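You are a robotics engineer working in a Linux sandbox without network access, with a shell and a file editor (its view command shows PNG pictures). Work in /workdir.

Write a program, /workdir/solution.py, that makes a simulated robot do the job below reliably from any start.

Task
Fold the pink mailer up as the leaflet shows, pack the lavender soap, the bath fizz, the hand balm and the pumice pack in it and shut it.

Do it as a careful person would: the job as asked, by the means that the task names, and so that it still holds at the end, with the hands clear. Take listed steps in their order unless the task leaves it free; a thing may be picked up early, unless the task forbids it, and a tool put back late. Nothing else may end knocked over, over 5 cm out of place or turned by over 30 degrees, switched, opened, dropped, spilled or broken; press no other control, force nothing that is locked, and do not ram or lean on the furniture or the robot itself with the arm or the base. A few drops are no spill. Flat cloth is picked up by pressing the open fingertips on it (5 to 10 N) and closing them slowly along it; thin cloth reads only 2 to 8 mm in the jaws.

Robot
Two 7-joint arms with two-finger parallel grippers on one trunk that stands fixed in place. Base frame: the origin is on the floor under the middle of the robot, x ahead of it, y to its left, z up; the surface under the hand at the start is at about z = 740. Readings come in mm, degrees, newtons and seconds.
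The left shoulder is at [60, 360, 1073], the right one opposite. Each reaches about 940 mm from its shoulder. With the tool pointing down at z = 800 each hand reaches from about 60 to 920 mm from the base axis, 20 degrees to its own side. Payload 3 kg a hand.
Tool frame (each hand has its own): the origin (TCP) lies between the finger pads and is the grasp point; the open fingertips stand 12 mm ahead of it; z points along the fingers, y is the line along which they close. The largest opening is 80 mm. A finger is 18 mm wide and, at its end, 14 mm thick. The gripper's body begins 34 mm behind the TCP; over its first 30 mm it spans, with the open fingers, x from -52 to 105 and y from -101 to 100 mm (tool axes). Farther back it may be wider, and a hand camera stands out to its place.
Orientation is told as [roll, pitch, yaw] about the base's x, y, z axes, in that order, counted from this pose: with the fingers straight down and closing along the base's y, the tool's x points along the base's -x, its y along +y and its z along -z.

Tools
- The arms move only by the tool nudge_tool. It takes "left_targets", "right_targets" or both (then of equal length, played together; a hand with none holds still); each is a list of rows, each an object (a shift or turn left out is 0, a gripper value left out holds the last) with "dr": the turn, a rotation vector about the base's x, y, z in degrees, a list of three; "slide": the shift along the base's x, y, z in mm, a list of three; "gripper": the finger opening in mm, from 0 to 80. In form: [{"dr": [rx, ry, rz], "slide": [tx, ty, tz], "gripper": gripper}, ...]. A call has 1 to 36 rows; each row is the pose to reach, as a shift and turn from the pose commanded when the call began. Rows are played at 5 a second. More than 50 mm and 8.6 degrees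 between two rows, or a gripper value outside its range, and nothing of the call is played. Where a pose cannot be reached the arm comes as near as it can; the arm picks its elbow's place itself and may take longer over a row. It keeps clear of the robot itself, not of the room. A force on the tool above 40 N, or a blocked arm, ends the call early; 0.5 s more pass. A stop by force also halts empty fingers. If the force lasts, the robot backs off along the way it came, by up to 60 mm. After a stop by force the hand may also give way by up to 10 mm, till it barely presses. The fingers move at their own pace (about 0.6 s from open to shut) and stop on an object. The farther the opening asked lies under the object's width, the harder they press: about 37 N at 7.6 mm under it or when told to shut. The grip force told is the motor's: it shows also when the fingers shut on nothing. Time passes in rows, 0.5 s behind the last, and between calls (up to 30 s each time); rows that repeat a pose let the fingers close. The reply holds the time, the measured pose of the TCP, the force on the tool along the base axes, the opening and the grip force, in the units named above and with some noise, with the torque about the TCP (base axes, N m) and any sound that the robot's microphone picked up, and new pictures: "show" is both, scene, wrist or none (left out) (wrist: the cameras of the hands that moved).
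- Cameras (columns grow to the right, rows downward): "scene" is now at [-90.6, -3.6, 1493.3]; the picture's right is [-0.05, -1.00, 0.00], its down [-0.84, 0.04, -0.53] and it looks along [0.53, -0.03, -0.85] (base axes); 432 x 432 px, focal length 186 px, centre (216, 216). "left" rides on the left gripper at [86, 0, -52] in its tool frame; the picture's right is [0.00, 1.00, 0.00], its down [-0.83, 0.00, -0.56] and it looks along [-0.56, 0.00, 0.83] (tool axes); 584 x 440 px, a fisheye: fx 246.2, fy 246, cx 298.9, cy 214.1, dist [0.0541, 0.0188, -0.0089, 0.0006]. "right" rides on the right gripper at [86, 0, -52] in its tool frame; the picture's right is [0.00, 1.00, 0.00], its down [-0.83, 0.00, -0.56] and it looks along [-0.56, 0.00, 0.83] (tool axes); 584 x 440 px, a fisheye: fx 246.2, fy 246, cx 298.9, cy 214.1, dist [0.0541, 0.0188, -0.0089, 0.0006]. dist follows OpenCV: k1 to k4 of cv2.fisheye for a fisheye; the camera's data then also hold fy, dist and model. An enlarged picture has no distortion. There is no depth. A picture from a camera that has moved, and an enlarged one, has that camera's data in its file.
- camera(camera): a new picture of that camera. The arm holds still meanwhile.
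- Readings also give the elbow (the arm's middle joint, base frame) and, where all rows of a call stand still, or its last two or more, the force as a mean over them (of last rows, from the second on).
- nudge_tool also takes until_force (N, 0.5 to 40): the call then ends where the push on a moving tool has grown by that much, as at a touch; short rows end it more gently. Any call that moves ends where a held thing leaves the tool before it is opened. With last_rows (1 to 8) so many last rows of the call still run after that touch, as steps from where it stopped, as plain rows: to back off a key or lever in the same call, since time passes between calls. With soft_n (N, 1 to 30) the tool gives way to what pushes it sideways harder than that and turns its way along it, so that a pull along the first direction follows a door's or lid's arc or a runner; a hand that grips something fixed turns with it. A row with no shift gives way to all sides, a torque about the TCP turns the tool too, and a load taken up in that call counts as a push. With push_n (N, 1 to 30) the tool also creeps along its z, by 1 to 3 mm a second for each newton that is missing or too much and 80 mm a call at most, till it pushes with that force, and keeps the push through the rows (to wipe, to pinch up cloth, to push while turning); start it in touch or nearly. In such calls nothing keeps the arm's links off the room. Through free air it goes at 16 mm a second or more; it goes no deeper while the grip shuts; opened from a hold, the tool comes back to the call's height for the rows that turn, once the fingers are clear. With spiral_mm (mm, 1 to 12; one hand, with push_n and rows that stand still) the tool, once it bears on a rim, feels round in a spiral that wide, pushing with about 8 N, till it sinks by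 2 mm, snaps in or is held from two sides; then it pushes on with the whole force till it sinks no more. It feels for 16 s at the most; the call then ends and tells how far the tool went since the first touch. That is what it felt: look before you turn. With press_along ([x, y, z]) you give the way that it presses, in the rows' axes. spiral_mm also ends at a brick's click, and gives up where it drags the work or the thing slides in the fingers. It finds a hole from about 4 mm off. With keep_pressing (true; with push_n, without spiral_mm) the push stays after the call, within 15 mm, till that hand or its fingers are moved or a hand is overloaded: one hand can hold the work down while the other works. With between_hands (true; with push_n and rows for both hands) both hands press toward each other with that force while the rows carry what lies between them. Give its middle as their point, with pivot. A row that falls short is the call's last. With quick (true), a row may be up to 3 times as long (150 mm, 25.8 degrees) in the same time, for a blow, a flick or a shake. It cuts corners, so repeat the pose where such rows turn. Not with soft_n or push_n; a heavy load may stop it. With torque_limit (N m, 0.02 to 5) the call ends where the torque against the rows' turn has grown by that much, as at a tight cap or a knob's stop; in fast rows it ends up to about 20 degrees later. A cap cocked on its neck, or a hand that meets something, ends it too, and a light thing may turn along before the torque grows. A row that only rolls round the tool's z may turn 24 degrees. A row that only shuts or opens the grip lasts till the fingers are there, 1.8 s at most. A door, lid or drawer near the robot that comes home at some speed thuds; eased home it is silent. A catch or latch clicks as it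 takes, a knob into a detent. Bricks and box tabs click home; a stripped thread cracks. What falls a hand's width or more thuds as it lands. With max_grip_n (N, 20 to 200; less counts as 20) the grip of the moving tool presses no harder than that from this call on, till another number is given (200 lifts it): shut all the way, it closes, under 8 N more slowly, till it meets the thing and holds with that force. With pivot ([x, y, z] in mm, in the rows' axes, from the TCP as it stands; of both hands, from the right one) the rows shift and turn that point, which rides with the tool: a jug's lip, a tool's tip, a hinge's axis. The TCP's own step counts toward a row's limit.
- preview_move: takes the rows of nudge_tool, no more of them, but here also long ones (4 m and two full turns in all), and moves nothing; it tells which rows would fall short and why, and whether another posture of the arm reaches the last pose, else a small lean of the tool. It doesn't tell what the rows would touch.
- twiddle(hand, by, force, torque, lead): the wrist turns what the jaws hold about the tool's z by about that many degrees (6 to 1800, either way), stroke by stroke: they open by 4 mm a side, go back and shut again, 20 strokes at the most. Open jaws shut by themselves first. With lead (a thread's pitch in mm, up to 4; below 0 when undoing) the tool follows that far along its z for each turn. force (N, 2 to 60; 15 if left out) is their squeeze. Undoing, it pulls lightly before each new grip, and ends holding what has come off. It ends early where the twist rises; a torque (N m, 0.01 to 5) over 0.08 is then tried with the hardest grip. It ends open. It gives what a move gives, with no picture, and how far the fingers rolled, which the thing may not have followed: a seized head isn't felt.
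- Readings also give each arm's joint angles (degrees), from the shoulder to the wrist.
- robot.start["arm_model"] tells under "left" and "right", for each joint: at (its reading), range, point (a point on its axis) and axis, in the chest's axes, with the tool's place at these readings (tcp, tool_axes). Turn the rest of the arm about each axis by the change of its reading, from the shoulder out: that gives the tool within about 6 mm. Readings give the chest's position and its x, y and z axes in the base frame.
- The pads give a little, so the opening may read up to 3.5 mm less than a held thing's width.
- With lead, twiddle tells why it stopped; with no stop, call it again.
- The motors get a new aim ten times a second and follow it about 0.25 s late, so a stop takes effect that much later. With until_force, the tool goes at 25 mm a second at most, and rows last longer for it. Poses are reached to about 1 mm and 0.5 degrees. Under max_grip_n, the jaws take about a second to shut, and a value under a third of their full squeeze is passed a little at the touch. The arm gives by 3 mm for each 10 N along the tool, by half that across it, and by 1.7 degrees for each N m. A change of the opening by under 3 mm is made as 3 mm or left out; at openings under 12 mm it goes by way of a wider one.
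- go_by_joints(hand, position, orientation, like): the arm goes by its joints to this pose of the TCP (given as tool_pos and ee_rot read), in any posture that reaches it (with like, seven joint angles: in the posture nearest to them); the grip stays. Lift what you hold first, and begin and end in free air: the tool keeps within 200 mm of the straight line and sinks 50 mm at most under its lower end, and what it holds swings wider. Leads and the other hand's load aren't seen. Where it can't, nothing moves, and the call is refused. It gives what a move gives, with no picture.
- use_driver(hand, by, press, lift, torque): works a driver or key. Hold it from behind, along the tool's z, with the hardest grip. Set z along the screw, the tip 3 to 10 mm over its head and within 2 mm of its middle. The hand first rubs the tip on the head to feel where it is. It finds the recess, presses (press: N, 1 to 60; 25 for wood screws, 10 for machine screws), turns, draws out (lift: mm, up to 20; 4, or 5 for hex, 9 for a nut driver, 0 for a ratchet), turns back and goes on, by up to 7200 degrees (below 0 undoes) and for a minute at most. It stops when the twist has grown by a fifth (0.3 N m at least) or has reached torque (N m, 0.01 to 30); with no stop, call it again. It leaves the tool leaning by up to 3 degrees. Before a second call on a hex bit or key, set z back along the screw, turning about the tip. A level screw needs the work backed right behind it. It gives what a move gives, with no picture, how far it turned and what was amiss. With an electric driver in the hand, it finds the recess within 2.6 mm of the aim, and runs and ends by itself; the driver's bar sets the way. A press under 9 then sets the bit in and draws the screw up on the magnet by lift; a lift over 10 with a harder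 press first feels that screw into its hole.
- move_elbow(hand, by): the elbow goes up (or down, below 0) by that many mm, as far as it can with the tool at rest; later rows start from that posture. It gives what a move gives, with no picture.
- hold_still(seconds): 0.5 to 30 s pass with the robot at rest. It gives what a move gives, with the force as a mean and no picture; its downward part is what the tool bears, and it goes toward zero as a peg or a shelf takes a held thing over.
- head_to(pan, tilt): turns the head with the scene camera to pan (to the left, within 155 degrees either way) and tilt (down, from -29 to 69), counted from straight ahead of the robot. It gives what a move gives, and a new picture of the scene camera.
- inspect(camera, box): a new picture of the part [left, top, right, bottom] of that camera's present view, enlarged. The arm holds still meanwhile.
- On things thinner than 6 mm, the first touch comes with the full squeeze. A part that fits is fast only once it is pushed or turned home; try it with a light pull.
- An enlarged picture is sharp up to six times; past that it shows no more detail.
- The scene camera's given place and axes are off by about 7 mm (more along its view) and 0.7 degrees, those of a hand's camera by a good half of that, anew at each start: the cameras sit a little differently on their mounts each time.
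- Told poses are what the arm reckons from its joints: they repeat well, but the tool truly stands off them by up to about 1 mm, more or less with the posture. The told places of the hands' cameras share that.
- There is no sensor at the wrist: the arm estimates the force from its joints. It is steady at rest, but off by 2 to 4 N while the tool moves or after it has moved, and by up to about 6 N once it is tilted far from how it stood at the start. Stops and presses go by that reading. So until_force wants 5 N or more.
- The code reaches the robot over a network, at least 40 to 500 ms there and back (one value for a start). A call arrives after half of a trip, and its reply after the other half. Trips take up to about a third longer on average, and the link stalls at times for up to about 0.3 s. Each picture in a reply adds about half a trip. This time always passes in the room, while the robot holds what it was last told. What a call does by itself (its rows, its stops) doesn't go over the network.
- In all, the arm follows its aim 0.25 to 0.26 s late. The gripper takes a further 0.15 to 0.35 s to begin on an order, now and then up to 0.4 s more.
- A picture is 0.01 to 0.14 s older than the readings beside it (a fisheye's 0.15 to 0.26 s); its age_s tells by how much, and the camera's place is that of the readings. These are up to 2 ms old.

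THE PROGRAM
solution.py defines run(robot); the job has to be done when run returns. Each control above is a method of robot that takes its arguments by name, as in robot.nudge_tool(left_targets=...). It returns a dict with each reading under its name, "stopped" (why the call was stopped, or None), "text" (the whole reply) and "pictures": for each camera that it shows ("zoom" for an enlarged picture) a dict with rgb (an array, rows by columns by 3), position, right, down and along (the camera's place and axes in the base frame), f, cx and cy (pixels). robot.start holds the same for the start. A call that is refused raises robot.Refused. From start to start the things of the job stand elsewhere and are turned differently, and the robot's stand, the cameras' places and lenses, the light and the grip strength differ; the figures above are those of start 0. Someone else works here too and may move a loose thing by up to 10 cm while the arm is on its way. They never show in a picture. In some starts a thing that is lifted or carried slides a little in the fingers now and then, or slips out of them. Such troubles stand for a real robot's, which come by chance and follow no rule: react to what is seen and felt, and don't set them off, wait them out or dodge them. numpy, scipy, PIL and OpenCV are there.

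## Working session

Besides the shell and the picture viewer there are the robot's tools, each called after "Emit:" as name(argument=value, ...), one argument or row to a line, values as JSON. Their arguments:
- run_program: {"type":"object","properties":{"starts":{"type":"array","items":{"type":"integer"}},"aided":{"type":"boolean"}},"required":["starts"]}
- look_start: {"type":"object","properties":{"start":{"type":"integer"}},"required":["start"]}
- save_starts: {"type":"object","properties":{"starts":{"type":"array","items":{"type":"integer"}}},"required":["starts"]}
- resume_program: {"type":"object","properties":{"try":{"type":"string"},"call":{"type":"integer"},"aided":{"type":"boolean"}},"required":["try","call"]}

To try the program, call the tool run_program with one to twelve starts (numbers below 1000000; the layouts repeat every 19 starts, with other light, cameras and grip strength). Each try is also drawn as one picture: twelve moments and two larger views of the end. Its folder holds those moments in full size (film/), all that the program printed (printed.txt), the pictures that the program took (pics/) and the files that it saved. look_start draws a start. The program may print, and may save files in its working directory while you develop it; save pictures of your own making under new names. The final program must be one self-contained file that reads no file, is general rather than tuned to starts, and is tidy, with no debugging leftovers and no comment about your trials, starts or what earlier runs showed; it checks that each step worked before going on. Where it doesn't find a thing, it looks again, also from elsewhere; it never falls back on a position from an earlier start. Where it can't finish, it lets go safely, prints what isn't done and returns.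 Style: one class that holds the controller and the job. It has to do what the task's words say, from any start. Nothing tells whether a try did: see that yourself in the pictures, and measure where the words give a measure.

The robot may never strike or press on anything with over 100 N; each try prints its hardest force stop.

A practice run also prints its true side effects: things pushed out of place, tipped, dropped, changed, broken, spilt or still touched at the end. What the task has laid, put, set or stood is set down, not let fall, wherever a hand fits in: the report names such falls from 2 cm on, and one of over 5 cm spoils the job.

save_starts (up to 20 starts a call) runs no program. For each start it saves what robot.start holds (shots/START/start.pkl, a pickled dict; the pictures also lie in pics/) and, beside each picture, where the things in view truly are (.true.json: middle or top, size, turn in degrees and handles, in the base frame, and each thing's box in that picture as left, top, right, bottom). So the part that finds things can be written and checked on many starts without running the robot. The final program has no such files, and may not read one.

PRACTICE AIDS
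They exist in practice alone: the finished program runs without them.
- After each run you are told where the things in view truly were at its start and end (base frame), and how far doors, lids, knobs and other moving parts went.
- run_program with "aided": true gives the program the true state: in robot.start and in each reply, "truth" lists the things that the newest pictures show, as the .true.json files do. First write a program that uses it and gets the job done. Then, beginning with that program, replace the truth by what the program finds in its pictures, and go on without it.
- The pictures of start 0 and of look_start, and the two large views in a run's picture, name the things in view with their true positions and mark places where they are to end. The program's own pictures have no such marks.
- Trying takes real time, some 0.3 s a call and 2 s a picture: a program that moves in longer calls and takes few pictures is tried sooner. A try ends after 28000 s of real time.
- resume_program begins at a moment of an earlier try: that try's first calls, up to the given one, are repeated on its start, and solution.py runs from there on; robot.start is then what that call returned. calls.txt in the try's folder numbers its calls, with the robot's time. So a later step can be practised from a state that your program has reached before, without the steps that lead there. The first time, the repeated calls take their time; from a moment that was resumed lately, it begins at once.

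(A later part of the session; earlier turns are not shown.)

```bash
cd /workdir; ls; wc -l src/*.py; cat src/a_head.py
```

```text
__pycache__
dev
exp.sh
mk.sh
pics
runs
shots
solution.py
src
start0
survey.py
  287 src/a_head.py
  178 src/b_move.py
  283 src/c_see.py
  582 src/d_job.py
   95 src/z_dev.py
 1425 total
"""Folds the pink mailer, packs the four gifts into it and shuts it.

Lengths are in mm, angles in degrees. The mailer's frame has its origin on the table under the
middle of the base, X along the front wall and Y toward the lid. Most steps are written for one
side and mirrored in X for the other.
"""
import itertools
import re
from functools import partial

import cv2
import numpy as np
from scipy.ndimage import maximum_filter1d
from scipy.spatial.transform import Rotation

TABLE = 740.0
HALF = 1.4  # half the card's thickness
SIDE = {'left': 1, 'right': -1}
SHOULDER = np.array([60, 360])
X_AXIS, Y_AXIS, UP = np.eye(3)
DOWN = np.diag([-1.0, 1.0, -1.0])
MIRROR_X, MIRROR_Y = np.diag([-1.0, 1, 1, 1]), np.diag([1.0, -1, 1, 1])

# name: length, width, hue and least strength of its colour against the table's
GIFTS = {'lavender soap': (70, 44, 76, .36), 'bath fizz': (62, 40, 168, .3),
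         'hand balm': (72, 30, -87, .28), 'pumice pack': (60, 36, -155, .2)}
GIFT_HEIGHT = 18
# name: X of its place in the box, and its layer
SLOTS = {'lavender soap': (-34, 0), 'bath fizz': (34, 0), 'hand balm': (-34, 1), 'pumice pack': (34, 1)}

# x, y (to the hand's own side), height and inward turn of the places to look from; the first is home.
LOOKOUTS = [(430, 330, 280, 0), (430, 330, 260, 90), (500, 470, 260, 0), (400, 200, 300, 0)]
HOME_POSTURE = [5, -25, 0, 148, 0, 57, 5]
ELBOW_OUT = [0, 20, 40, 138, 45, 18, -95]  # keeps the holding wrist clear of the working one

# A camera's error: shift (mm) and turn (mrad) in its own axes, and how far pink bleeds over an edge (px).
MOUNT_DOUBT = {'scene': (6, 6, 11, 10, 10, 10, .5), 'left': (4, 4, 6, 6, 6, 6, .5), 'right': (4, 4, 6, 6, 6, 6, .5)}
WOBBLE = {'scene': (0, 0, 0, .1, .1, 0, .1), 'left': (.4, .4, .4, 2, 2, 2, .15), 'right': (.4, .4, .4, 2, 2, 2, .15)}


def sin(a):
    return np.sin(np.radians(a))


def cos(a):
    return np.cos(np.radians(a))


def wrap(a):
    return (a + 180) % 360 - 180


def unit(v):
    v = np.asarray(v, float)
    return v / (np.linalg.norm(v, axis=-1, keepdims=True) + 1e-12)


def turn(axis, angle):
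    return Rotation.from_rotvec(unit(axis) * angle, degrees=True).as_matrix()


def frame(position=(0, 0, 0), axes=np.eye(3)):
    M = np.eye(4)
    M[:3, 3], M[:3, :3] = position, axes
    return M


def about(point, axis, angle):
    R = turn(axis, angle)
    return frame(point - R @ np.asarray(point, float), R)


def on_table(x, y, yaw):
    return frame((x, y, TABLE), turn(UP, yaw))


def moved(M, points):
    return np.asarray(points, float) @ M[:3, :3].T + M[:3, 3]


def upright(x, y, height, yaw=0, lean=0):
    """The tool pointing down, its fingertips this high over the table; it may lean away from its camera."""
    return frame((x, y, TABLE + height), turn(UP, yaw) @ turn(Y_AXIS, lean) @ DOWN) @ frame((0, 0, -12))


def elbow_room(x, y, yaw):
    """The lean that spares the arm folding up too tightly here, and the wrist's distance from the shoulder with it."""
    out, way = np.array([x, y]) - SHOULDER * (1, np.sign(y)), np.array([cos(yaw), sin(yaw)])
    lean = np.copysign(np.clip((350 - np.linalg.norm(out)) / 3, 0, 25), out @ way)
    return lean, np.linalg.norm(out + 219 * sin(lean) * way)


def pointing(target, way=-UP, camera=-Y_AXIS, spot=(0, 0, 12)):
    """The tool with a spot of its own at the target, its fingers along the way, its camera to that side."""
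    z = unit(way)
    x = unit(camera - z * (z @ camera))
    axes = np.c_[x, np.cross(z, x), z]
    return frame(target - axes @ spot, axes)


def leaning(x, y, z, tilt, facing=1, spot=(-7.5, 0, 11.5)):
    """The fingers' edge at a point, set to push along Y (or against it), the hand leaning back from it."""
    return pointing((x, y, z), (0, facing * sin(tilt), -cos(tilt)), -facing * Y_AXIS, spot)


def on_front(height, angle=90, x=-70):
    """The fingers astride the front wall, which stands at this angle."""
    return about((0, -51.6, HALF), X_AXIS, 90 - angle) @ pointing((x, -51.6, height), camera=-X_AXIS)


def on_lid(back, lid, out=0, down=0):
    """The fingers astride the lid's corner between tuck and wing, or this far out from it."""
    way = np.array([cos(37), -sin(37), 0])
    return (frame(-down * UP) @ about((0, 51.6, HALF), X_AXIS, back) @ about((0, 109.4, HALF), X_AXIS, lid)
            @ pointing((-72, 195, HALF) - out * way, way, np.cross(way, UP)))


def on_wing(x, y, z=124):
    """The fingers reaching in from the mailer's end, to either side of the upright lid."""
    return pointing((x, y, z), (-cos(20), 0, -sin(20)), -UP)


def one_finger(x, y, z, tilt=0):
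    """The inner finger of the wide open hand at a point."""
    return pointing((x, y, z), (0, sin(tilt), -cos(tilt)), spot=(0, 47, 12))


def ear_sweep(wall, height, tilt, stations):
    """One finger pushing the ear of the front (-1) or back (1) wall through these angles, at these radii."""
    poses = []
    for angle, radius in stations:
        normal = np.array([-sin(angle), cos(angle)])
        x, y = radius * np.array([cos(angle), sin(angle)]) - HALF * normal - np.clip(4 * normal, -1, 1) * (7, 9)
        poses.append(one_finger(94.9 + x, wall * (51.6 - y), height, tilt))
    return poses


def at_side(x, z, tilt=0, gap=0, thick=14):
    """The inner finger's tip, or its outer face, at a point of the side flap, and the opening to go with it."""
    return pointing((x, -10, z), (-sin(tilt), 0, -cos(tilt)), spot=(0, gap / 2 + thick, 12)), gap


def blend(start, end, hand, count):
    """Poses from start to end, with the wrist turning the way that keeps it within its range."""
    ends, middle = [], -85 * SIDE[hand]
    for M in (start, end):
        axis = np.cross(-UP, M[:3, 2])
        lean = unit(axis) * np.arctan2(np.linalg.norm(axis), -M[2, 2])
        level = Rotation.from_rotvec(-lean).as_matrix() @ M[:3, :3] @ DOWN
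        ends.append([*M[:3, 3], *lean, middle + wrap(np.degrees(np.arctan2(level[1, 0], level[0, 0])) - middle)])
    return [frame(v[:3], Rotation.from_rotvec(v[3:6]).as_matrix() @ turn(UP, v[6]) @ DOWN)
            for v in np.linspace(*ends, count + 1)[1:]]


def difference(start, end):
    """The shift and the turn (a rotation vector) from one pose to another."""
    return end[:3, 3] - start[:3, 3], Rotation.from_matrix(end[:3, :3] @ start[:3, :3].T).as_rotvec(degrees=True)


def rows_needed(start, end, hand, step):
    poses = [start] + blend(start, end, hand, 8)
    shift, angle = np.max([np.linalg.norm(difference(a, b), axis=1) for a, b in zip(poses, poses[1:])], 0)
    return int(np.ceil(max(8 * shift / step, angle, 1) - 1e-6))


def need(condition, trouble):
    if not condition:
        raise RuntimeError(trouble)


def blank():
    """The flat card. name: (parent, outline, kinds of its edges); the first edge is the panel's hinge.

    An edge is a fold (f), a cut (c), a cut with a notch or tab in its middle (n), or never seen (-).
    """
    half = {
        'outer': ('base', [(98.3, 53.7), (98.3, -53.7), (156.3, -53.7), (156.3, 53.7)], 'fcfc'),
        'top': ('outer*', [(156.3, 51), (156.3, -51), (163, -51), (163, 51)], 'f-f-'),
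        'inner': ('top*', [(163, 49.3), (163, -49.3), (220.7, -46.7), (220.7, 46.7)], 'fcnc'),
        'front ear': ('front', [(94.9, -55.5), (94.9, -108.4), (118.5, -106.1), (143.5, -91.8), (143.5, -55.5)], 'fcccc'),
        'back ear': ('back', [(94.9, 108.9), (94.9, 55.5), (143.5, 55.5), (143.5, 91.8), (118.5, 106.5)], 'fcccc'),
        'wing': ('lid', [(86.9, 204.3), (86.9, 113), (104, 117), (112, 123), (125, 137), (137, 155.5), (137, 186.9)],
                 'fcccccc')}
    panels = {
        'base': (None, [(98.3, 51.6), (-98.3, 51.6), (-98.3, -51.6), (98.3, -51.6)], '----'),
        'front': ('base', [(95.5, -51.6), (-95.5, -51.6), (-95.5, -109.9), (95.5, -109.9)], 'ffnf'),
        'back': ('base', [(-95.5, 51.6), (95.5, 51.6), (95.5, 109.4), (-95.5, 109.4)], 'ff-f'),
        'lid': ('back', [(-88, 109.4), (88, 109.4), (88, 209.1), (-88, 209.1)], 'ffff'),
        'tuck': ('lid', [(-83.7, 209.1), (83.7, 209.1), (83.7, 241), (80.7, 251.6), (72.7, 259.6), (62, 262.6),
                         (-62, 262.6), (-72.7, 259.6), (-80.7, 251.6), (-83.7, 241)], 'fccccccccc')}
    for name, (parent, outline, kinds) in half.items():
        panels[name + '+'] = parent.replace('*', '+'), outline, kinds
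        outline = [(-x, y) for x, y in outline[1::-1] + outline[:1:-1]]
        panels[name + '-'] = parent.replace('*', '-'), outline, kinds[0] + kinds[:0:-1]
    return {name: (parent, np.c_[outline, np.full(len(outline), HALF)], kinds)
            for name, (parent, outline, kinds) in panels.items()}


PANELS = blank()
NAMES = list(PANELS)


def edge_samples(step=7):
    """Points along the card's edges: panel number, place, direction of the edge, whether it is cut."""
    rows = []
    for k, (_, outline, kinds) in enumerate(PANELS.values()):
        for a, b, kind in zip(outline, np.roll(outline, -1, 0), kinds):
            length = np.linalg.norm(b - a)
            count = max(int(length / step), 1)
            rows += [(k, a + (b - a) * t, unit(b - a), kind != 'f') for t in (np.arange(count) + .5) / count
                     if kind != '-' and not (kind == 'n' and abs(t - .5) * length < 15)]
    return [np.array(column) for column in zip(*rows)]


EDGE_PANEL, EDGE_POINT, EDGE_WAY, EDGE_CUT = edge_samples()


def carried_by(name):
    """Numbers of the panels that turn with this panel's hinge."""
    return [NAMES.index(name)] + [k for child in NAMES if PANELS[child][0] == name for k in carried_by(child)]


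def unfold(place, folds):
    """Each panel's move from the flat card to the base frame."""
    frames = {}
    for name, (parent, outline, _) in PANELS.items():
        frames[name] = frames[parent] if parent else on_table(*place)
        if folds.get(name):
            frames[name] = frames[name] @ about(outline[0], outline[1] - outline[0], folds[name])
    return np.array(list(frames.values()))


def first_hit(frames, eye, points):
    """How far beyond each point the ray from the eye first meets the card."""
    nearest = np.full(len(points), np.inf)
    for M, (_, outline, _) in zip(frames, PANELS.values()):
        start, ray = (eye - M[:3, 3]) @ M[:3, :3], unit(points - eye) @ M[:3, :3]
        reach = (HALF - start[2]) / (ray[:, 2] + 1e-9)
        spot = start[:2] + reach[:, None] * ray[:, :2]
        normals = (np.roll(outline, -1, 0) - outline)[:, 1::-1] * [1, -1]
        inside = (spot @ normals.T <= (normals * outline[:, :2]).sum(1)).all(1) & (reach > 0)
        nearest = np.where(inside, np.minimum(nearest, reach), nearest)
    return nearest - np.linalg.norm(points - eye, axis=1)


def project(view, points):
    """Pixels of base-frame points; view['error'] is the camera's shift (mm) and turn (mrad) on its mount."""
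    p = (points - view['position']) @ view['axes'].T - view['error'][:3]
    x, y, z = np.moveaxis(p + np.cross(view['error'][3:6] / 1000, p), -1, 0)
    if view.get('model') == 'fisheye':
        radius = np.hypot(x, y) + 1e-9
        angle = np.minimum(np.arctan2(radius, z), 1.6)
        scale = angle * np.polyval([*view['dist'][::-1], 1], angle ** 2) / radius
    else:
        scale = 1 / np.maximum(z, 1)
    return np.stack([view['cx'] + view['f'] * x * scale, view['cy'] + view.get('fy', view['f']) * y * scale], -1) - .5


def eye_of(view):
    return view['position'] + view['error'][:3] @ view['axes']


def sample(image, pixels, outside=0):
    shape, pixels = pixels.shape[:-1], pixels.astype(np.float32).reshape(len(pixels), -1, 2)
    values = cv2.remap(image, pixels, None, cv2.INTER_LINEAR, borderValue=(outside,) * 4)
    return values.reshape(shape + image.shape[2:])


def plane(xs, ys, z=TABLE):
    return np.stack([*np.meshgrid(xs, ys, indexing='ij'), np.full((len(xs), len(ys)), z)], -1)


def chroma(rgb):
    logs = np.log(rgb.astype(np.float32) + 6)
    return np.stack([logs[..., 0] - logs[..., 1], logs[..., 2] - logs[..., 1], logs[..., 1]], -1)


def rays_of(view, pixels):
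    """The inverse of project: the direction that each pixel looks in."""
    xy = (pixels + .5 - (view['cx'], view['cy'])) / (view['f'], view.get('fy', view['f']))
    radius = np.linalg.norm(xy, axis=1, keepdims=True)
    angle = np.arctan(radius)
    if view.get('model') == 'fisheye':
        angles = np.linspace(0, 1.6, 161)
        angle = np.interp(radius, angles * np.polyval([*view['dist'][::-1], 1], angles ** 2), angles)
    rays = np.c_[unit(xy) * np.sin(angle), np.cos(angle)]
    return (rays - np.cross(view['error'][3:6] / 1000, rays)) @ view['axes']
```

```bash
cd /workdir; cat src/b_move.py
```

```text
class MailerPacker:
    def __init__(self, robot):
        self.robot, self.reply, self.clicks, self.held = robot, robot.start, 0, None
        self.aim = {hand: self.pose(hand) for hand in SIDE}
        self.mounts = {camera: np.zeros(7) for camera in MOUNT_DOUBT}
        self.trust = np.diag(1 / np.ravel(list(MOUNT_DOUBT.values())) ** 2)
        self.beige, self.gifts, self.picked_at = {}, {}, {}
        self.place, self.folds, self.doubt, self.other_shapes = np.zeros(3), {}, {}, []
        self.mirror(1)

    # Moving

    def pose(self, hand):
        rotation = Rotation.from_euler('xyz', self.reply[hand + '_ee_rot'], degrees=True)
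        return frame(self.reply[hand + '_tool_pos'], rotation.as_matrix() @ DOWN)

    def play(self, paths, step=45, retries=2, **options):
        """Moves hands through their poses together; a pose may be paired with a finger opening.

        Returns whether a touch that was asked for ended the move. The move goes on after a passing
        jolt, and after a fold has given way between moving fingers. Any other stop is an error.
        """
        rows = {hand: [(self.aim[hand], None)] for hand in paths}
        for stations in zip(*paths.values()):
            goals = {hand: goal if isinstance(goal, tuple) else (goal, rows[hand][-1][1])
                     for hand, goal in zip(paths, stations)}
            count = max(rows_needed(rows[hand][-1][0], goal, hand, step) for hand, (goal, _) in goals.items())
            for hand, (goal, opening) in goals.items():
                rows[hand] += [(pose, opening) for pose in blend(rows[hand][-1][0], goal, hand, count)]
        idle = {hand: [aim] for hand, aim in self.aim.items() if hand not in paths}
        for first in range(1, max(map(len, rows.values())), 36):
            stop = self.send({hand: rows[hand][first:first + 36] for hand in rows}, options)
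            if stop:
                jolt = 'passed its limit' in stop and 'other arm' not in stop
                if 'as was asked' in stop or jolt and 'until_force' in options:
                    return True
                where = re.search(r'row (\d+) \((\w+) hand', stop)
                need(where and retries, stop)
                rest = {hand: rows[hand][min(first + int(where[1]), len(rows[hand])) - 1:] for hand in rows}
                need(jolt or 'left the tool' in stop and where[2] in rest and rest[where[2]][0][1] is not None, stop)
                if idle:
                    self.play(idle, step=2, retries=0)
                return self.play(rest, step, retries - 1, **options)
        return False

    def send(self, rows, options):
        """Plays one call's rows, and returns why it was stopped, if it was."""
        targets = {hand + '_targets': [] for hand in rows}
        for hand in rows:
            for pose, opening in rows[hand]:
                slide, dr = np.round(difference(self.aim[hand], pose), 3).tolist()
                targets[hand + '_targets'].append(
                    dict(slide=slide, dr=dr, **({} if opening is None else {'gripper': float(opening)})))
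        self.reply = self.robot.nudge_tool(**targets, **options)
        text = self.reply['text']
        self.clicks += text.count('click')
        stops = [line for line in text.splitlines() if 'commanded pose' in line]
        if stops or self.reply['stopped']:
            self.aim = {hand: self.pose(hand) for hand in SIDE}
            return ' '.join(stops) or self.reply['stopped']
        short = [hand for hand in rows if hand + ' hand out of reach' in text]
        self.aim.update({hand: self.pose(hand) if hand in short else rows[hand][-1][0] for hand in rows})
        for hand in short:
            miss = np.linalg.norm(difference(self.aim[hand], rows[hand][-1][0]), axis=1)
            need(miss.max() < 8, f'the {hand} hand could not reach its pose')
        return None

    def mirror(self, sign):
        """Sets which hand holds the mailer from its -X end, and which one works on its +X end."""
        self.sign, self.end = sign, '+' if sign > 0 else '-'
        self.holder, self.worker = list(SIDE)[::sign]

    def mirrored(self, pose):
        return pose if self.sign > 0 else MIRROR_X @ pose @ MIRROR_Y

    def local(self, pose):
        return self.mirrored(np.linalg.inv(on_table(*self.place)) @ pose)

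    def placed(self, pose):
        if isinstance(pose, tuple):
            return self.placed(pose[0]), pose[1]
        return on_table(*self.place) @ self.mirrored(pose)

    def together(self, paths, **options):
        """As play, for poses in the mailer's frame."""
        return self.play({hand: [self.placed(pose) for pose in path] for hand, path in paths.items()}, **options)

    def slip(self, by):
        """Notes that the mailer has been pushed this far toward its lid."""
        self.place = self.place + by * np.array([-sin(self.place[2]), cos(self.place[2]), 0])

    def move(self, hand, *poses, **options):
        return self.together({hand: poses}, **options)

    def rise(self, hand, by, **options):
        return self.play({hand: [frame(by * UP) @ self.aim[hand]]}, **options)

    def grip(self, hand, opening, force=200):
        self.play({hand: [(self.aim[hand], opening)]}, max_grip_n=force)
        return self.reply[hand + '_width']

    def pinch(self, hand, what):
        need(1 < self.grip(hand, 0) < 7, f'the {what} is not between the fingers')
        self.held = what

    def tip_height(self, hand):
        return moved(self.pose(hand), (0, 0, 12))[2] - TABLE

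    def touch(self, hand):
        """Lowers the hand till it touches something near the table, and returns whether it did."""
        for _ in range(3):
            touched = self.rise(hand, -6 - self.tip_height(hand), step=1.5, until_force=6)
            if self.tip_height(hand) < 9:
                break
        return touched

    def feel_table(self, hand):
        """Returns the height at which the fingertips meet the table, and leaves them just over it."""
        floor = min(self.tip_height(hand), 1.8) if self.touch(hand) else .8
        self.rise(hand, floor + 1.5 - self.tip_height(hand))
        return floor

    def wait(self, seconds):
        self.reply = self.robot.hold_still(seconds=seconds)

    def swivel(self, hand):
        return abs(self.reply[hand + '_joint angles'][2])

    def elbow_up(self, hand):
        """Brings a swung-out elbow back on top, so that it doesn't flip backward when the arm draws in."""
        if self.swivel(hand) > 20:
            self.reply = self.robot.move_elbow(hand=hand, by=200)

    def stand(self, lookout, hands=SIDE):
        x, y, height, inward = lookout
        self.play({hand: [upright(x, y * SIDE[hand], height, -inward * SIDE[hand])] for hand in hands})

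    def by_joints(self, hand, pose, posture):
        """Goes to a pose in a chosen posture, which rows alone would leave to chance."""
        angles = Rotation.from_matrix(pose[:3, :3] @ DOWN).as_euler('xyz', degrees=True)
        self.reply = self.robot.go_by_joints(hand=hand, position=pose[:3, 3].tolist(), orientation=angles.tolist(),
                                             like=posture)
        self.aim[hand] = self.pose(hand) if self.reply['stopped'] else pose
        need(not self.reply['stopped'], self.reply['stopped'])

    def home(self, *hands):
        """Brings the hands home. An arm whose elbow has swung out goes by its joints, once it is clear."""
        x, y, height, _ = LOOKOUTS[0]
        goals = {hand: upright(x, y * SIDE[hand], height) for hand in hands or SIDE}
        try:
            self.play({hand: [blend(self.aim[hand], goal, hand, 3)[0] if self.swivel(hand) > 45 else goal]
                       for hand, goal in goals.items()})
        except RuntimeError as trouble:
            need('could not reach' in str(trouble), trouble)
        for hand, goal in goals.items():
            if self.swivel(hand) > 30 or not np.allclose(self.aim[hand], goal):
                self.by_joints(hand, goal, HOME_POSTURE)

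    def let_go(self):
        """Puts back a gift that is still held, draws the opened hands back, and takes them up and home."""
        self.held = None
        for hand in (self.worker, self.holder):
            for _ in range(2):
                try:
                    place = self.picked_at.pop(hand, None)
                    if place is not None and self.reply[hand + '_width'] > 20:
                        self.rise(hand, 80 - self.tip_height(hand))
                        self.play({hand: [frame(lift * UP) @ place for lift in (73, 13, 0)]})
                    if self.tip_height(hand) < 230:
                        self.grip(hand, min(self.reply[hand + '_width'] + 16, 80))
                        self.play({hand: [self.aim[hand] @ frame((0, 0, -55))]}, step=15)
                        self.play({hand: [frame((0, 25 * SIDE[hand], 240 - self.tip_height(hand))) @ self.aim[hand]]})
                    self.home(hand)
                    break
                except (RuntimeError, self.robot.Refused):
                    continue
```

```bash
cd /workdir; sed -n 1,330p src/d_job.py
```

```text
    # The gifts

    def best_grip(self, name, quarters=range(4)):
        """Of the ways to take a gift, the clearest of the leaflet and the other gifts: merit, yaw, width."""
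        x, y, yaw = self.gifts[name]
        side, grips = 1 if y > 0 else -1, []
        for quarter in quarters:
            angle, width = wrap(yaw + 90 * quarter + 50 * side) - 50 * side, GIFTS[name][1 - quarter % 2]
            M = on_table(x, y, angle)
            body = moved(M, [(-115, 0, 0), (55, 0, 0), *itertools.product((-28, 28), (-103, 103), (0,))])
            fingers = moved(M, list(itertools.product((-9, 9), (-width / 2 - 26, width / 2 + 26), (0,))))
            gaps = [(np.abs(moved(np.linalg.inv(on_table(*place)), fingers)[:, :2]) - np.divide(GIFTS[other][:2], 2))
                    .max(1).min() for other, place in self.gifts.items() if other != name]
            if -170 < angle * side < 72:
                clearance = min(self.room(body).min(), 15) + 3 * min([3, *gaps])
                strain = abs(angle + 20 * side) / 40 + max(300 - elbow_room(x, y, angle)[1], 0)
                grips.append((clearance - strain - 14 * (quarter % 2), angle, width))
        return max(grips)

    def pick(self, name, quarters, offset=0):
        """Lifts a gift a little, held this far from its middle toward the camera; returns hand, yaw and width."""
        hand = 'left' if self.gifts[name][1] > 0 else 'right'
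        _, yaw, width = self.best_grip(name, quarters)
        x, y, lie = self.gifts.pop(name)
        lean, _ = elbow_room(x, y, yaw)
        self.play({hand: [(upright(min(x, 600), y, 130, yaw, lean), min(width + 20, 80)), upright(x, y, 90, yaw, lean)]})
        found = self.spot([self.snap(hand)], name)
        need(found is not None and np.linalg.norm(found[:2] - (x, y)) < 25, f'the {name} is no longer there')
        twist = wrap(2 * (found[2] - lie)) / 2
        need(abs(twist) < 15, f'the {name} has been turned')
        yaw += twist
        taking = upright(*found[:2] - offset * np.array([cos(yaw), sin(yaw)]), 7 + abs(lean) / 15, yaw, lean)
        self.play({hand: [frame(25 * UP) @ taking]})
        need(not self.play({hand: [taking]}, step=5, until_force=10), 'the fingers met something')
        need(abs(self.grip(hand, 0, force=20) - width) < 5, f'the {name} is not between the fingers')
        self.picked_at[hand] = taking
        self.rise(hand, 28)
        return hand, yaw, width

    def release(self, hand, by):
        del self.picked_at[hand]
        self.grip(hand, min(self.reply[hand + '_width'] + by, 80))

    def set_aside(self, name):
        """Moves a gift well to the side, where it lies lengthwise and within easy reach."""
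        hand, yaw, width = self.pick(name, range(4))
        spots = [(x, 470 * SIDE[hand]) for x in (520, 615, 425, 710) if x > self.edge + 60]
        x, y = max(spots, key=lambda spot: min([92, *(np.linalg.norm(gift[:2] - spot) for gift in self.gifts.values())]))
        start, spin = self.picked_at[hand], (0 if width == GIFTS[name][1] else -90 * SIDE[hand]) - yaw
        a, b, _ = moved(start, (0, 0, 12))

        def carried(x, y, lift, spin):
            return frame((x - a, y - b, lift)) @ about((a, b, 0), UP, spin) @ start

        self.play({hand: [carried(min(a, x + 50), (b + y) / 2, 28, spin / 2),
                          *(carried(x, y, lift, spin) for lift in (28, 8, 0))]})
        self.release(hand, 18)
        self.rise(hand, 83)
        self.gifts[name] = np.array([x, y, 0.])

    def clear_table(self):
        """Gets the gifts out of the way of the card and the hands."""
        self.find_gifts(*GIFTS)
        waiting = [name for name, (x, y, _) in self.gifts.items()
                   if x < 410 or abs(y) < 400 or abs(y - self.place[1]) < 320]
        while waiting:
            name = max(waiting, key=lambda name: min(self.best_grip(name)[0], 18))
            waiting.remove(name)
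            self.set_aside(name)
        self.home()
        self.look(learn=True)

    def packed(self, name):
        """Whether the last look saw this gift inside the box."""
        inside = plane(np.arange(-85, 86, 3), np.arange(-45, 46, 3), GIFT_HEIGHT * (1 + SLOTS[name][1]))
        inside = moved(on_table(*self.place), inside)
        area = max(sample(self.coloured(view, name), project(view, inside)).sum() * 9 for view in self.views)
        return area > .25 * GIFTS[name][0] * GIFTS[name][1]

    def pack(self, name):
        if name not in self.gifts:
            if self.packed(name):
                return
            self.find_gifts(name)
        if elbow_room(*self.gifts[name])[0]:
            self.set_aside(name)
        hand, *_ = self.pick(name, (0, 2), offset=9)
        self.mirror(SIDE[hand])
        x, height = SLOTS[name][0] * self.sign, (16, 29)[SLOTS[name][1]]
        self.move(hand, *map(pointing, [(-250, -25, 35), (-150, -22, 36), (-140, -20, 78), (x, -14, 78), (x, -5, height + 14)]))
        self.move(hand, pointing((x, -4, height)), step=5, until_force=8)
        self.release(hand, 7)
        self.move(hand, *map(pointing, [(x, -6, height + 15), (x, -20, 85), (-200, -25, 110)]))
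        self.home(hand)
        self.look()
        need(self.packed(name), f'the {name} is not in the box')

    # The flat card

    def take_stock(self):
        self.home()
        self.scene = self.view('scene', self.robot.head_to(pan=0, tilt=52)['pictures']['scene'])
        self.survey()
        self.look(learn=True)
        self.stand(LOOKOUTS[1])
        self.glance(learn=True)
        self.home()

    def route(self):
        """The mirror sign and the places by which the card gets before the robot, its lid to one side."""
        rim = np.array([(sign * x, y, 0) for sign in (1, -1) for x, y in (
            (224, 9), (221, 47), (160, 150), (143, 92), (137, 188), (84, 245), (66, 263), (20, 263),
            (143, -92), (118, -106), (50, -109))])
        best = -np.inf
        for sign, nearer, dx, dy, early in itertools.product(
                (1, -1), (0, 20, 40, 55), (0, -30, -60, -90, 30), (0, -60, 60), (0, -.3, .3, -.5)):
            spin = wrap(90 - 90 * sign - self.place[2])
            if abs(spin) > 125:
                continue
            goal = np.array([max(self.edge + 135, 455) - nearer, -70 * sign, self.place[2] + spin])
            middle = (self.place + goal) / 2 + (dx, dy, early * spin)
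            path = np.r_[np.linspace(self.place, middle, 7), np.linspace(middle, goal, 7)[1:]]
            x, y, yaw = path[1:].T[..., None]
            xs, ys = x + cos(yaw) * rim[:, 0] - sin(yaw) * rim[:, 1], y + sin(yaw) * rim[:, 0] + cos(yaw) * rim[:, 1]
            clear = np.minimum(np.minimum(self.room(np.stack([xs, ys], -1)), xs - 160).min(1), 30)
            support = min((x - 45 * sin(yaw) - self.edge).min(), 80)
            detour = abs(dx) + abs(dy) + 100 * abs(early) + nearer
            merit = clear.min() + clear.mean() + .5 * support - .15 * abs(spin) - .03 * detour
            if merit > best:
                best, chosen = merit, (sign, path)
        return chosen

    def lay_out(self):
        """Slides the card round with a fingertip in each of the notches beside the lid."""
        sign, path = self.route()
        way = 1 if sin(path[[0, -1], 2].mean()) > 0 else -1
        floor = dict.fromkeys(SIDE, 0)

        def notches(*stations):
            paths = {hand: [] for hand in SIDE}
            for hand, (place, height, gap) in itertools.product(SIDE, stations):
                M, end = on_table(*place), way * SIDE[hand]
                normals = np.array([[.502 * end, .865], [.839 * end, -.544]])
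                tip = np.linalg.solve(normals, np.add((151.2, 30.3), gap) + np.abs(normals @ M[:2, :2].T) @ (9, 14))
                paths[hand].append((upright(*moved(M, (*tip, 0))[:2], floor[hand] + height), 0))
            return paths

        self.play(notches((path[0], 100, 8)))
        self.glance(learn=True)
        path += np.linspace(self.place - path[0], 0, len(path))
        self.play(notches((path[0], 30, 8), (path[0], 7, 8)))
        floor = {hand: self.feel_table(hand) for hand in SIDE}
        self.play(notches((path[0], 1.3, 8), (path[0], 1.3, 1.5)), step=3)
        self.play(notches(*((place, 1.3, 1.5) for place in path[1:])), step=11)
        self.play(notches((path[-1], 1.5, 5), (path[-1], 20, 8), (path[-1], 60, 8)))
        self.place = path[-1]
        self.home()
        self.look(learn=True)
        self.mirror(sign)
        need((np.abs(self.place - path[-1]) < (25, 30, 8)).all(), 'the card did not follow the fingers')

    # The walls

    @staticmethod
    def pressing(y, z):
        """The wide open hand bearing on the card from the lid's side."""
        return about((-10, y, 0), UP, 6) @ leaning(-10, y, z, 26, -1, (0, 0, 12))

    @staticmethod
    def behind_front(angle, radius=47):
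        y, z = -51.6 - radius * cos(angle) - HALF * sin(angle), HALF + radius * sin(angle) - HALF * cos(angle)
        return leaning(-28, y, z, 38)

    def hold_down(self):
        need(self.touch(self.holder), 'the card was not felt')
        self.rise(self.holder, -7)

    def prise_base(self):
        """Tips the base up by the card's front edge, with a fingertip that starts on the table."""
        def flank(y, z, tilt):
            return pointing((-28, y, z), (0, sin(tilt), -cos(tilt)), -X_AXIS, (0, 14, 12))

        def edge(angle, out=0):
            radius = np.interp(angle, (0, 25, 58), (156, 153, 143)) + out
            height = radius * sin(angle)
            return flank(51.6 - radius * cos(angle), floor + height, min(1.8 * height, 20 + .45 * height, 52))

        hand = self.worker
        self.move(hand, flank(-140, 90, 3), flank(-118, 8, 0))
        floor = self.feel_table(hand) - .1
        self.hold_down()
        self.move(hand, flank(-114, floor + 1, 0), flank(-113, floor, 0), edge(0), edge(0), step=4)
        self.move(hand, *map(edge, np.r_[0:5.1:.5, 6:28.1:1.5, 31:59:3]), step=8)
        self.move(hand, *(edge(angle, .4 * (58 - angle)) for angle in range(53, 22, -5)), flank(-150, 70, 30))
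        self.slip(5)

    def get_under_front(self):
        """Creases the back hinge by tipping the base up, and lays the base down again with a finger under the front wall."""
        def beneath(angle):
            return leaning(-28, 51.6 - 134 * cos(angle), 134 * sin(angle), min(55, 25 + .9 * angle))

        holder, worker = self.holder, self.worker
        self.move(worker, (leaning(-28, -130, 170, 10), 0))
        self.by_joints(holder, self.placed(self.pressing(100, 185)), ELBOW_OUT)
        self.glance(learn=not self.folds)
        front, back = self.folds.get('front', 0), self.folds.get('back', 0)
        self.expect('base', 0)
        self.expect('front', 45, 50)
        self.expect('back', 50, 45)
        self.other_shapes = [{'base': (angle, 4), 'back': (angle, 4)} for angle in range(8, 41, 5)]
        self.move(holder, (self.pressing(66, 160), 80), self.pressing(70, 14))
        if back < 12 and front < 20:
            self.prise_base()
        else:
            self.hold_down()
        self.move(worker, leaning(-28, -150, 70, 20), leaning(-28, -130, 27, 35), leaning(-28, -82, 27, 35))
        if front < 50:
            self.move(worker, *map(beneath, [*range(15, 56, 5), *range(50, 19, -5)]))
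        self.move(holder, self.pressing(70, 14), self.pressing(70, 50), self.pressing(3, 60), step=10)
        self.slip(3)
        self.together({holder: [self.pressing(4, 20), self.pressing(5, 1.5)],
                       worker: [self.behind_front(50, 44), self.behind_front(45, 44)]}, step=4, retries=0)
        self.slip(-2)

    def pin_front(self):
        """Folds the front wall far over, and pins the card to the table by it."""
        self.move(self.worker, *map(self.behind_front, [*range(45, 136, 10), 139]), step=5, retries=0)
        self.rise(self.worker, -22, step=2, until_force=14)
        need(self.tip_height(self.worker) > 18, 'the front wall did not come up')
        self.rise(self.worker, -8, step=3)
        self.move(self.holder, self.pressing(14, 20), self.pressing(60, 100))
        self.elbow_up(self.holder)
        self.slip(2)

    def raise_back(self):
        """Lifts the lid from beneath, and folds the back wall far over.

        The hand lies low until its body has passed the tuck's edge, which would buckle the lid.
        """
        def finger(y, z, tilt):
            return leaning(-15, y, z, tilt, -1)

        def behind(angle):
            radius, tilt = np.interp(angle, (85, 131), (49, 53)), np.interp(angle, (85, 131), (38, 36))
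            y, z = 51.6 + radius * cos(angle) + HALF * sin(angle), HALF + radius * sin(angle) - HALF * cos(angle)
            return finger(y, z, tilt)

        hand = self.holder
        self.move(hand, finger(200, 130, 26), (finger(300, 138, 28), 0), finger(295, 44, 28), finger(243, 39, 30))
        self.move(hand, finger(222, 96, 50), finger(190, 142, 56), finger(156, 170, 60), finger(120, 185, 62),
                  finger(88, 192, 64), step=15)
        self.move(hand, finger(80, 140, 64), finger(73, 94, 62), finger(77, 58, 42), behind(85), step=15)
        self.move(hand, *map(behind, (92, 100, 108, 116, 122, 127, 131)))
        self.rise(hand, -22, step=2, until_force=14)
        self.rise(hand, -12, step=3)
        self.wait(5)
        self.move(hand, *map(behind, range(130, 69, -10)), finger(130, 70, 45), finger(220, 120, 30))

    def raise_walls(self):
        if self.folds.get('back', 0) < 50:
            self.get_under_front()
            self.pin_front()
            self.raise_back()
            self.expect('lid', -5, 15)
            self.move(self.worker, *map(self.behind_front, range(140, 69, -10)),
                      leaning(-28, -110, 100, 20))
            self.slip(15)
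            self.home()
            self.look()
        need(self.folds['front'] > 70 and self.folds['back'] > 50, 'the walls do not stand')

    def take_front(self):
        if self.held != 'front wall':
            angle = min(self.folds['front'], 87)
            self.move(self.holder, (frame(-25 * Y_AXIS) @ on_front(250, angle, -110), 34),
                      frame(-15 * Y_AXIS) @ on_front(125, angle), on_front(70, angle), on_front(27, angle))
            self.pinch(self.holder, 'front wall')

    def free_front(self):
        self.grip(self.holder, 36)
        self.held = None
        self.move(self.holder, on_front(115))

    def turn_round(self):
        """Carries the mailer by its front wall to the middle of the table, its lid away from the robot."""
        behind, spin = self.room([(680, y) for y in (-110, 0, 110)]).min(), wrap(-90 - self.place[2])
        goal = np.array([min(max(470, self.edge + 90), 470 + behind), 0, self.place[2] + spin])
        self.stand(LOOKOUTS[2], [self.worker])
        self.take_front()
        stations = [(self.place, 47), (self.place + .7 * spin * UP, 47), (goal, 47), (goal, 34), (goal, 26)]
        self.play({self.holder: [on_table(*place) @ self.mirrored(on_front(height)) for place, height in stations]})
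        self.place = goal
        self.expect('front', 88, 6)
        self.expect('back', self.folds['back'], 10)
        self.home(self.worker)
        self.glance()
        need((np.abs(self.place - goal) < (15, 15, 8)).all(), 'the mailer did not come along')

    # The sides

    def check_ear(self, name):
        self.glance()
        need(self.folds[name] > 60 or self.seen(name) < .4, f'the {name[:-1]} has sprung back')
        self.expect(name, 85, 6)

    def fold_front_ear(self):
        hand = self.worker
        if not self.held:
            self.take_front()
            self.glance()
        self.expect('front ear' + self.end, 60, 50)
        self.move(hand, (one_finger(131, -80, 150), 80), one_finger(131, -80, 22))
        self.move(hand, *ear_sweep(-1, 22, 0, [*((angle, 36) for angle in range(0, 106, 15)),
                                               (120, 30), (135, 26), (150, 28), (160, 35), (166, 43)]), step=12)
        self.move(hand, *ear_sweep(-1, 22, 0, [(angle, 38) for angle in range(155, 70, -20)]),
                  one_finger(135, -25, 22), one_finger(150, -25, 100), step=25)
        self.check_ear('front ear' + self.end)

    def fold_back_ear(self, steady):
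        """Hooks the ear out from under the wing with the hand lying low, then folds it far over."""
        def low(x, y, z, gap):
            return pointing((x, y - gap / 2, z), (-cos(30), 0, -sin(30)), UP), gap

        hand = self.worker
        steady()
        self.expect('back ear' + self.end, 60, 50)
        self.move(hand, low(200, 62, 70, 80), low(190, 62, 26, 80), low(130, 62, 26, 80))
        self.move(hand, low(128, 42, 26, 80), low(120, 25, 26, 60), low(106, 19, 26, 44), low(92, 18, 26, 40), step=12)
        self.move(hand, low(135, 18, 26, 40), low(190, 18, 70, 40), one_finger(150, 10, 120, 10))
```

```bash
cd /workdir; sed -n 330,600p src/d_job.py
```

```text
        self.move(hand, low(135, 18, 26, 40), low(190, 18, 70, 40), one_finger(150, 10, 120, 10))
        self.move(hand, (one_finger(146, 18, 90, 20), 80), one_finger(146, 22, 26, 20))
        self.move(hand, *ear_sweep(1, 26, 20, [(55, 34), (75, 33), (90, 32), (105, 31), (120, 31), (135, 32), (150, 34)]), step=12)
        self.wait(3)
        self.move(hand, *ear_sweep(1, 26, 20, [(angle, 33) for angle in (130, 110, 90, 72)]),
                  one_finger(135, 18, 26, 20), one_finger(150, 10, 100, 20), step=25)
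        self.check_ear('back ear' + self.end)

    def take_lid(self):
        back, lid = self.folds['back'], self.folds['lid']
        self.move(self.holder, (on_front(190, x=-150), 56), *(on_lid(back, lid, out) for out in (70, 15, 0)))
        self.pinch(self.holder, 'lid')

    def steady_lid(self):
        """Holds the lid, and the back wall with it, upright."""
        if self.held == 'front wall':
            self.free_front()
            self.glance()
        if not self.held:
            self.take_lid()
            self.move(self.holder, on_lid(90, 5), on_lid(90, 5), on_lid(90, 5, down=3), on_lid(90, -4, down=3), step=15)
            self.expect('back', 90, 6)
            self.expect('lid', -3, 6)
            self.glance()

    def free_lid(self):
        self.move(self.holder, on_lid(90, -1))
        self.grip(self.holder, 56)
        self.held = None
        self.move(self.holder, on_lid(90, -1, 70))
        self.elbow_up(self.holder)
        self.move(self.holder, on_front(195, x=-190))

    def lift_side(self, pivot, tip):
        """Tips the mailer about its far end, so that a finger gets under the side flap, and raises that."""
        holder, worker, held = self.holder, self.worker, self.local(self.aim[self.holder])

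        def tipped(angle):
            return frame(.4 * angle * UP) @ about((-pivot, 0, 0), Y_AXIS, -angle) @ held

        self.together({holder: [tipped(tip)] * 2, worker: [at_side(250, 120, 45), at_side(240, 54, 45)]})
        self.move(worker, at_side(196, 54, 45))
        self.together({holder: [tipped(10), tipped(5), held],
                       worker: [at_side(196, 57, 45), at_side(190, 62, 45), at_side(178, 66, 42)]}, step=15)
        self.move(worker, at_side(149, 88, 25), at_side(116, 97, 8), at_side(100, 96, 0, 26), at_side(82, 92, 0, 50), step=14)
        self.move(worker, at_side(55, 76, 0, 50), at_side(55, 46, 0, 50, 0), step=14)

    def raise_side(self, pivot, tip):
        """Gets the side's outer wall upright, with the inner one rolled over it and both between the fingers."""
        end = self.end
        curled = self.folds.get('top' + end, 0) + self.folds.get('inner' + end, 0) > 70
        self.other_shapes = [{'outer' + end: (outer, 25), 'top' + end: (top, 6), 'inner' + end: (inner, 25),
                              'front': (84, 6), 'back': (82, 10), 'lid': (-2, 8)}
                             for outer, top, inner in ((50, 50, 65), (45, 20, 25), (20, 0, 0))]
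        for name in ('front ear', 'back ear', 'outer', 'top', 'inner'):
            self.expect(name + end, 90)
        if not curled:
            return self.lift_side(pivot, tip)
        self.move(self.worker, at_side(130, 160, 25, 80, 0), at_side(88, 130, 25, 80, 0), at_side(88, 76, 25, 80, 0))
        self.move(self.worker, at_side(68, 70, 25, 66, 0), at_side(58, 62, 25, 52, 0), at_side(55, 46, 0, 50, 0), step=8)

    def latch_side(self):
        """Rolls the inner wall down, pinches it to the outer one and presses till its tab clicks home.

        A tight pinch guides the tab well but hinders the press, so several are tried.
        """
        def astride(x, z, gap=0):
            return pointing((x, -10, z)), gap

        hand, self.clicks = self.worker, 0
        self.move(hand, at_side(62, 31, 0, 40, 0), at_side(74, 22, 0, 27, 0), step=7)
        self.move(hand, astride(93, 15, 26), astride(93, 15.5, 10), astride(94, 16.5), *[astride(95, 17.5)] * 2,
                  step=3, max_grip_n=200)
        for gap, depth in ((9.7, 8), (0, 7), (9.2, 6), (10.3, 6), (0, 5), (11, 6)):
            if gap:
                self.move(hand, *[astride(95, 17.5, 14)] * 2, *[astride(95, 17.5, gap)] * 3)
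            self.move(hand, astride(95, 17.5, gap), *[astride(95, depth, gap)] * 3, step=2.5, max_grip_n=20)
            self.move(hand, *[astride(95, depth, 16)] * 3)
            self.move(hand, *[astride(95, 9, 16)] * 2, step=2.5)
            if self.clicks and self.tip_height(hand) < 15.8:
                break
            self.move(hand, astride(95, 17, 16), astride(95, 17), *[astride(95, 18)] * 3, step=4, max_grip_n=200)
        self.move(hand, astride(95, 17, 30), astride(95, 25, 30), astride(95, 75, 30), pointing((100, -25, 110)))

    def check_side(self):
        """A side that isn't latched springs open."""
        self.expect('front', 88.5)
        self.expect('back', 90)
        self.expect('lid', -2, 8)
        self.home()
        self.look()
        need(self.latched(), 'the side has sprung open')

    def latched(self):
        return self.folds.get('outer' + self.end, 0) > 78

    def first_side(self):
        if not self.latched():
            self.steady_lid()
            self.raise_side(143, 15)
            self.move(self.holder, on_lid(90, 4), on_lid(90, 4, down=2))
            self.latch_side()
            self.free_lid()
            self.check_side()
        self.mirror(-self.sign)

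    def second_side(self):
        if not self.latched():
            self.take_front()
            self.raise_side(100, 17)
            self.latch_side()
            self.free_front()
            self.check_side()

    # The lid

    def squeeze_wing(self, opening):
        """Sweeps a wing round with the rear finger, and squeezes it against the lid."""
        hand, squeezing = self.worker, about((86.9, 51.6, 0), UP, 4) @ on_wing(58, 51.6)
        self.expect('wing' + self.end, 65, 60)
        self.move(hand, (on_wing(200, 107.6, 150), 44), on_wing(150, 107.6), on_wing(115, 107.6))
        self.move(hand, on_wing(115, 59.6), on_wing(104, 49.6), on_wing(88, 48.6), on_wing(58, 48.6), step=14)
        self.move(hand, (on_wing(58, 48.6), 24), (squeezing, opening), squeezing, squeezing)

    def free_wing(self):
        self.move(self.worker, (on_wing(58, 48.6), 44), *(on_wing(x, 46.6) for x in (60, 80, 104)),
                  on_wing(150, 46.6, 130), on_wing(190, 46.6, 190))

    def bend_tuck(self):
        def finger(x, y, z):
            return pointing((x, y, z), (sin(20), 0, -cos(20)), -X_AXIS)

        def behind(angle):
            y, z = 51.6 - 47 * sin(angle) + HALF * cos(angle), 160.5 + 47 * cos(angle) + HALF * sin(angle)
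            return finger(25, y + 14 * np.clip(5 * cos(angle), -1, 1), z)

        hand = self.holder
        self.move(hand, (finger(-150, 50, 250), 0), finger(25, 86, 245), finger(25, 80, 207))
        self.move(hand, *map(behind, [*range(0, 106, 15), 112]), step=15)
        self.move(hand, *map(behind, (95, 75, 55)), finger(10, 25, 240), finger(-120, 25, 250))

    def fold_flaps(self):
        """Creases the wings and the tuck; the first wing, kept in the grip, steadies the lid meanwhile."""
        self.mirror(1)
        self.expect('tuck', 55)
        self.take_lid()
        self.move(self.holder, on_lid(90, 0))
        self.squeeze_wing(0)
        self.free_lid()
        self.mirror(-1)
        self.squeeze_wing(8)
        self.wait(2)
        self.free_wing()
        self.mirror(1)
        self.bend_tuck()
        self.free_wing()
        self.home()
        self.look()
        need(min(self.folds['wing+'], self.folds['wing-']) > 80, 'a wing has sprung back')
        for angle in range(0, 31, 3):
            need(np.count_nonzero(self.sharpness('tuck', angle) > .35) < 45, 'the tuck has sprung back')

    def tuck_in(self):
        """Leads the lid down with one finger and curls the tuck in with the other; the second hand backs the box."""
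        def curling(lid, tuck, tilt, gap, radius=30, lift=0):
            slope = lid + tuck
            y = 51.6 - 99.7 * sin(lid) - radius * sin(slope) + HALF * cos(slope)
            z = 59.2 + 99.7 * cos(lid) + radius * cos(slope) + HALF * sin(slope) + lift
            z += 14 * cos(slope) / sin(slope) if slope < 90 + tilt else 0
            return pointing((-30, y, z), (0, sin(tilt), -cos(tilt)), -X_AXIS, (0, -gap / 2, 12)), gap

        def backing(y, z=48, x=10, tilt=38):
            return leaning(x, y, z, tilt, -1, (-9, 0, 12)), 80

        hand, backer = self.holder, self.worker
        self.expect('wing+', 100)
        self.expect('wing-', 100)
        self.expect('lid', 45, 50)
        self.expect('tuck', 65, 30)
        self.together({hand: [curling(-3, 54, 0, 60, 20, 50), curling(-3, 54, 0, 60, 20, 10)],
                       backer: [backing(70, 200, 260, 10), backing(75, 110, 230)]})
        self.move(hand, curling(-3, 54, 0, 60, 20), curling(5, 66, 0, 60, 24), curling(13, 76, 0, 60, 28), step=8)
        self.move(hand, curling(22, 85, 0, 56), curling(30, 92, 0, 50), step=8)
        self.move(hand, curling(38, 96, 8, 42), step=8)
        self.move(backer, backing(75, 52, 150), backing(70, 50), backing(58), backing(51), step=25)
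        self.move(hand, curling(45, 104, 10, 40), curling(51, 115, 12, 38, 32), step=5)
        self.move(hand, curling(58, 115, 19, 38, 32), curling(62, 113, 23, 38, 32), step=5)
        self.move(hand, curling(68, 107, 29, 40, 29), step=5)
        self.move(backer, backing(70, 50), backing(85, 70, 200), step=25)

    def shut(self):
        def on_top(lid, tilt, down=0):
            y, z = 51.6 - 76 * sin(lid) + HALF * cos(lid), 59.2 + 76 * cos(lid) + HALF * sin(lid) - down
            return pointing((-30, y, z), (0, sin(tilt), -cos(tilt)), -X_AXIS, (0, 29, 12)), 58

        self.mirror(1)
        hand = self.holder
        if self.folds['lid'] < 66:
            need(self.folds['lid'] < 20, 'the tuck is outside the box')
            self.tuck_in()
        else:
            self.move(hand, on_top(68, 28, -80))
        self.move(hand, on_top(68, 28), on_top(68, 28), on_top(74, 20), on_top(81, 10), on_top(87, 0), step=6, until_force=25)
        self.move(hand, on_top(90, 0, 8), step=2, until_force=20)
        self.wait(3)
        pressed_to = self.tip_height(hand)
        self.rise(hand, 60, step=10)
        self.home()
        self.expect('lid', 70, 25)
        self.expect('tuck', 88)
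        self.look()
        need(pressed_to < 60.5 and self.folds['lid'] > 78, 'the lid is not down')

    # The whole job

    def insist(self, what, step):
        """Tries a step a few times. Each step starts and ends with the mailer freshly seen."""
        for attempt in range(4):
            try:
                if attempt and self.place.any():
                    self.look()
                step()
                return True
            except (RuntimeError, self.robot.Refused) as trouble:
                print(f'Could not {what}: {trouble}')
                self.let_go()
        return False

    def steps_of_job(self):
        return [('find the mailer', self.take_stock),
                ('put the gifts aside', self.clear_table),
                ('lay the card out', self.lay_out),
                ('raise the front and back walls', self.raise_walls),
                ('turn the mailer round', self.turn_round),
                ('fold in the first front ear', self.fold_front_ear),
                ('fold in the first back ear', partial(self.fold_back_ear, self.steady_lid)),
                ('fold up the first side', self.first_side),
                ('fold in the second front ear', self.fold_front_ear),
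                ('fold in the second back ear', partial(self.fold_back_ear, self.take_front)),
                ('fold up the second side', self.second_side),
                *((f'pack the {name}', partial(self.pack, name)) for name in GIFTS),
                ('crease the wings and the tuck', self.fold_flaps),
                ('shut the lid', self.shut)]

    def run(self):
        steps = self.steps_of_job()
        while steps and self.insist(*steps[0]):
            del steps[0]
        print('Not done: ' + '; '.join(what for what, _ in steps) if steps else 'The mailer is folded, packed and shut.')


def run(robot):
    MailerPacker(robot).run()
```

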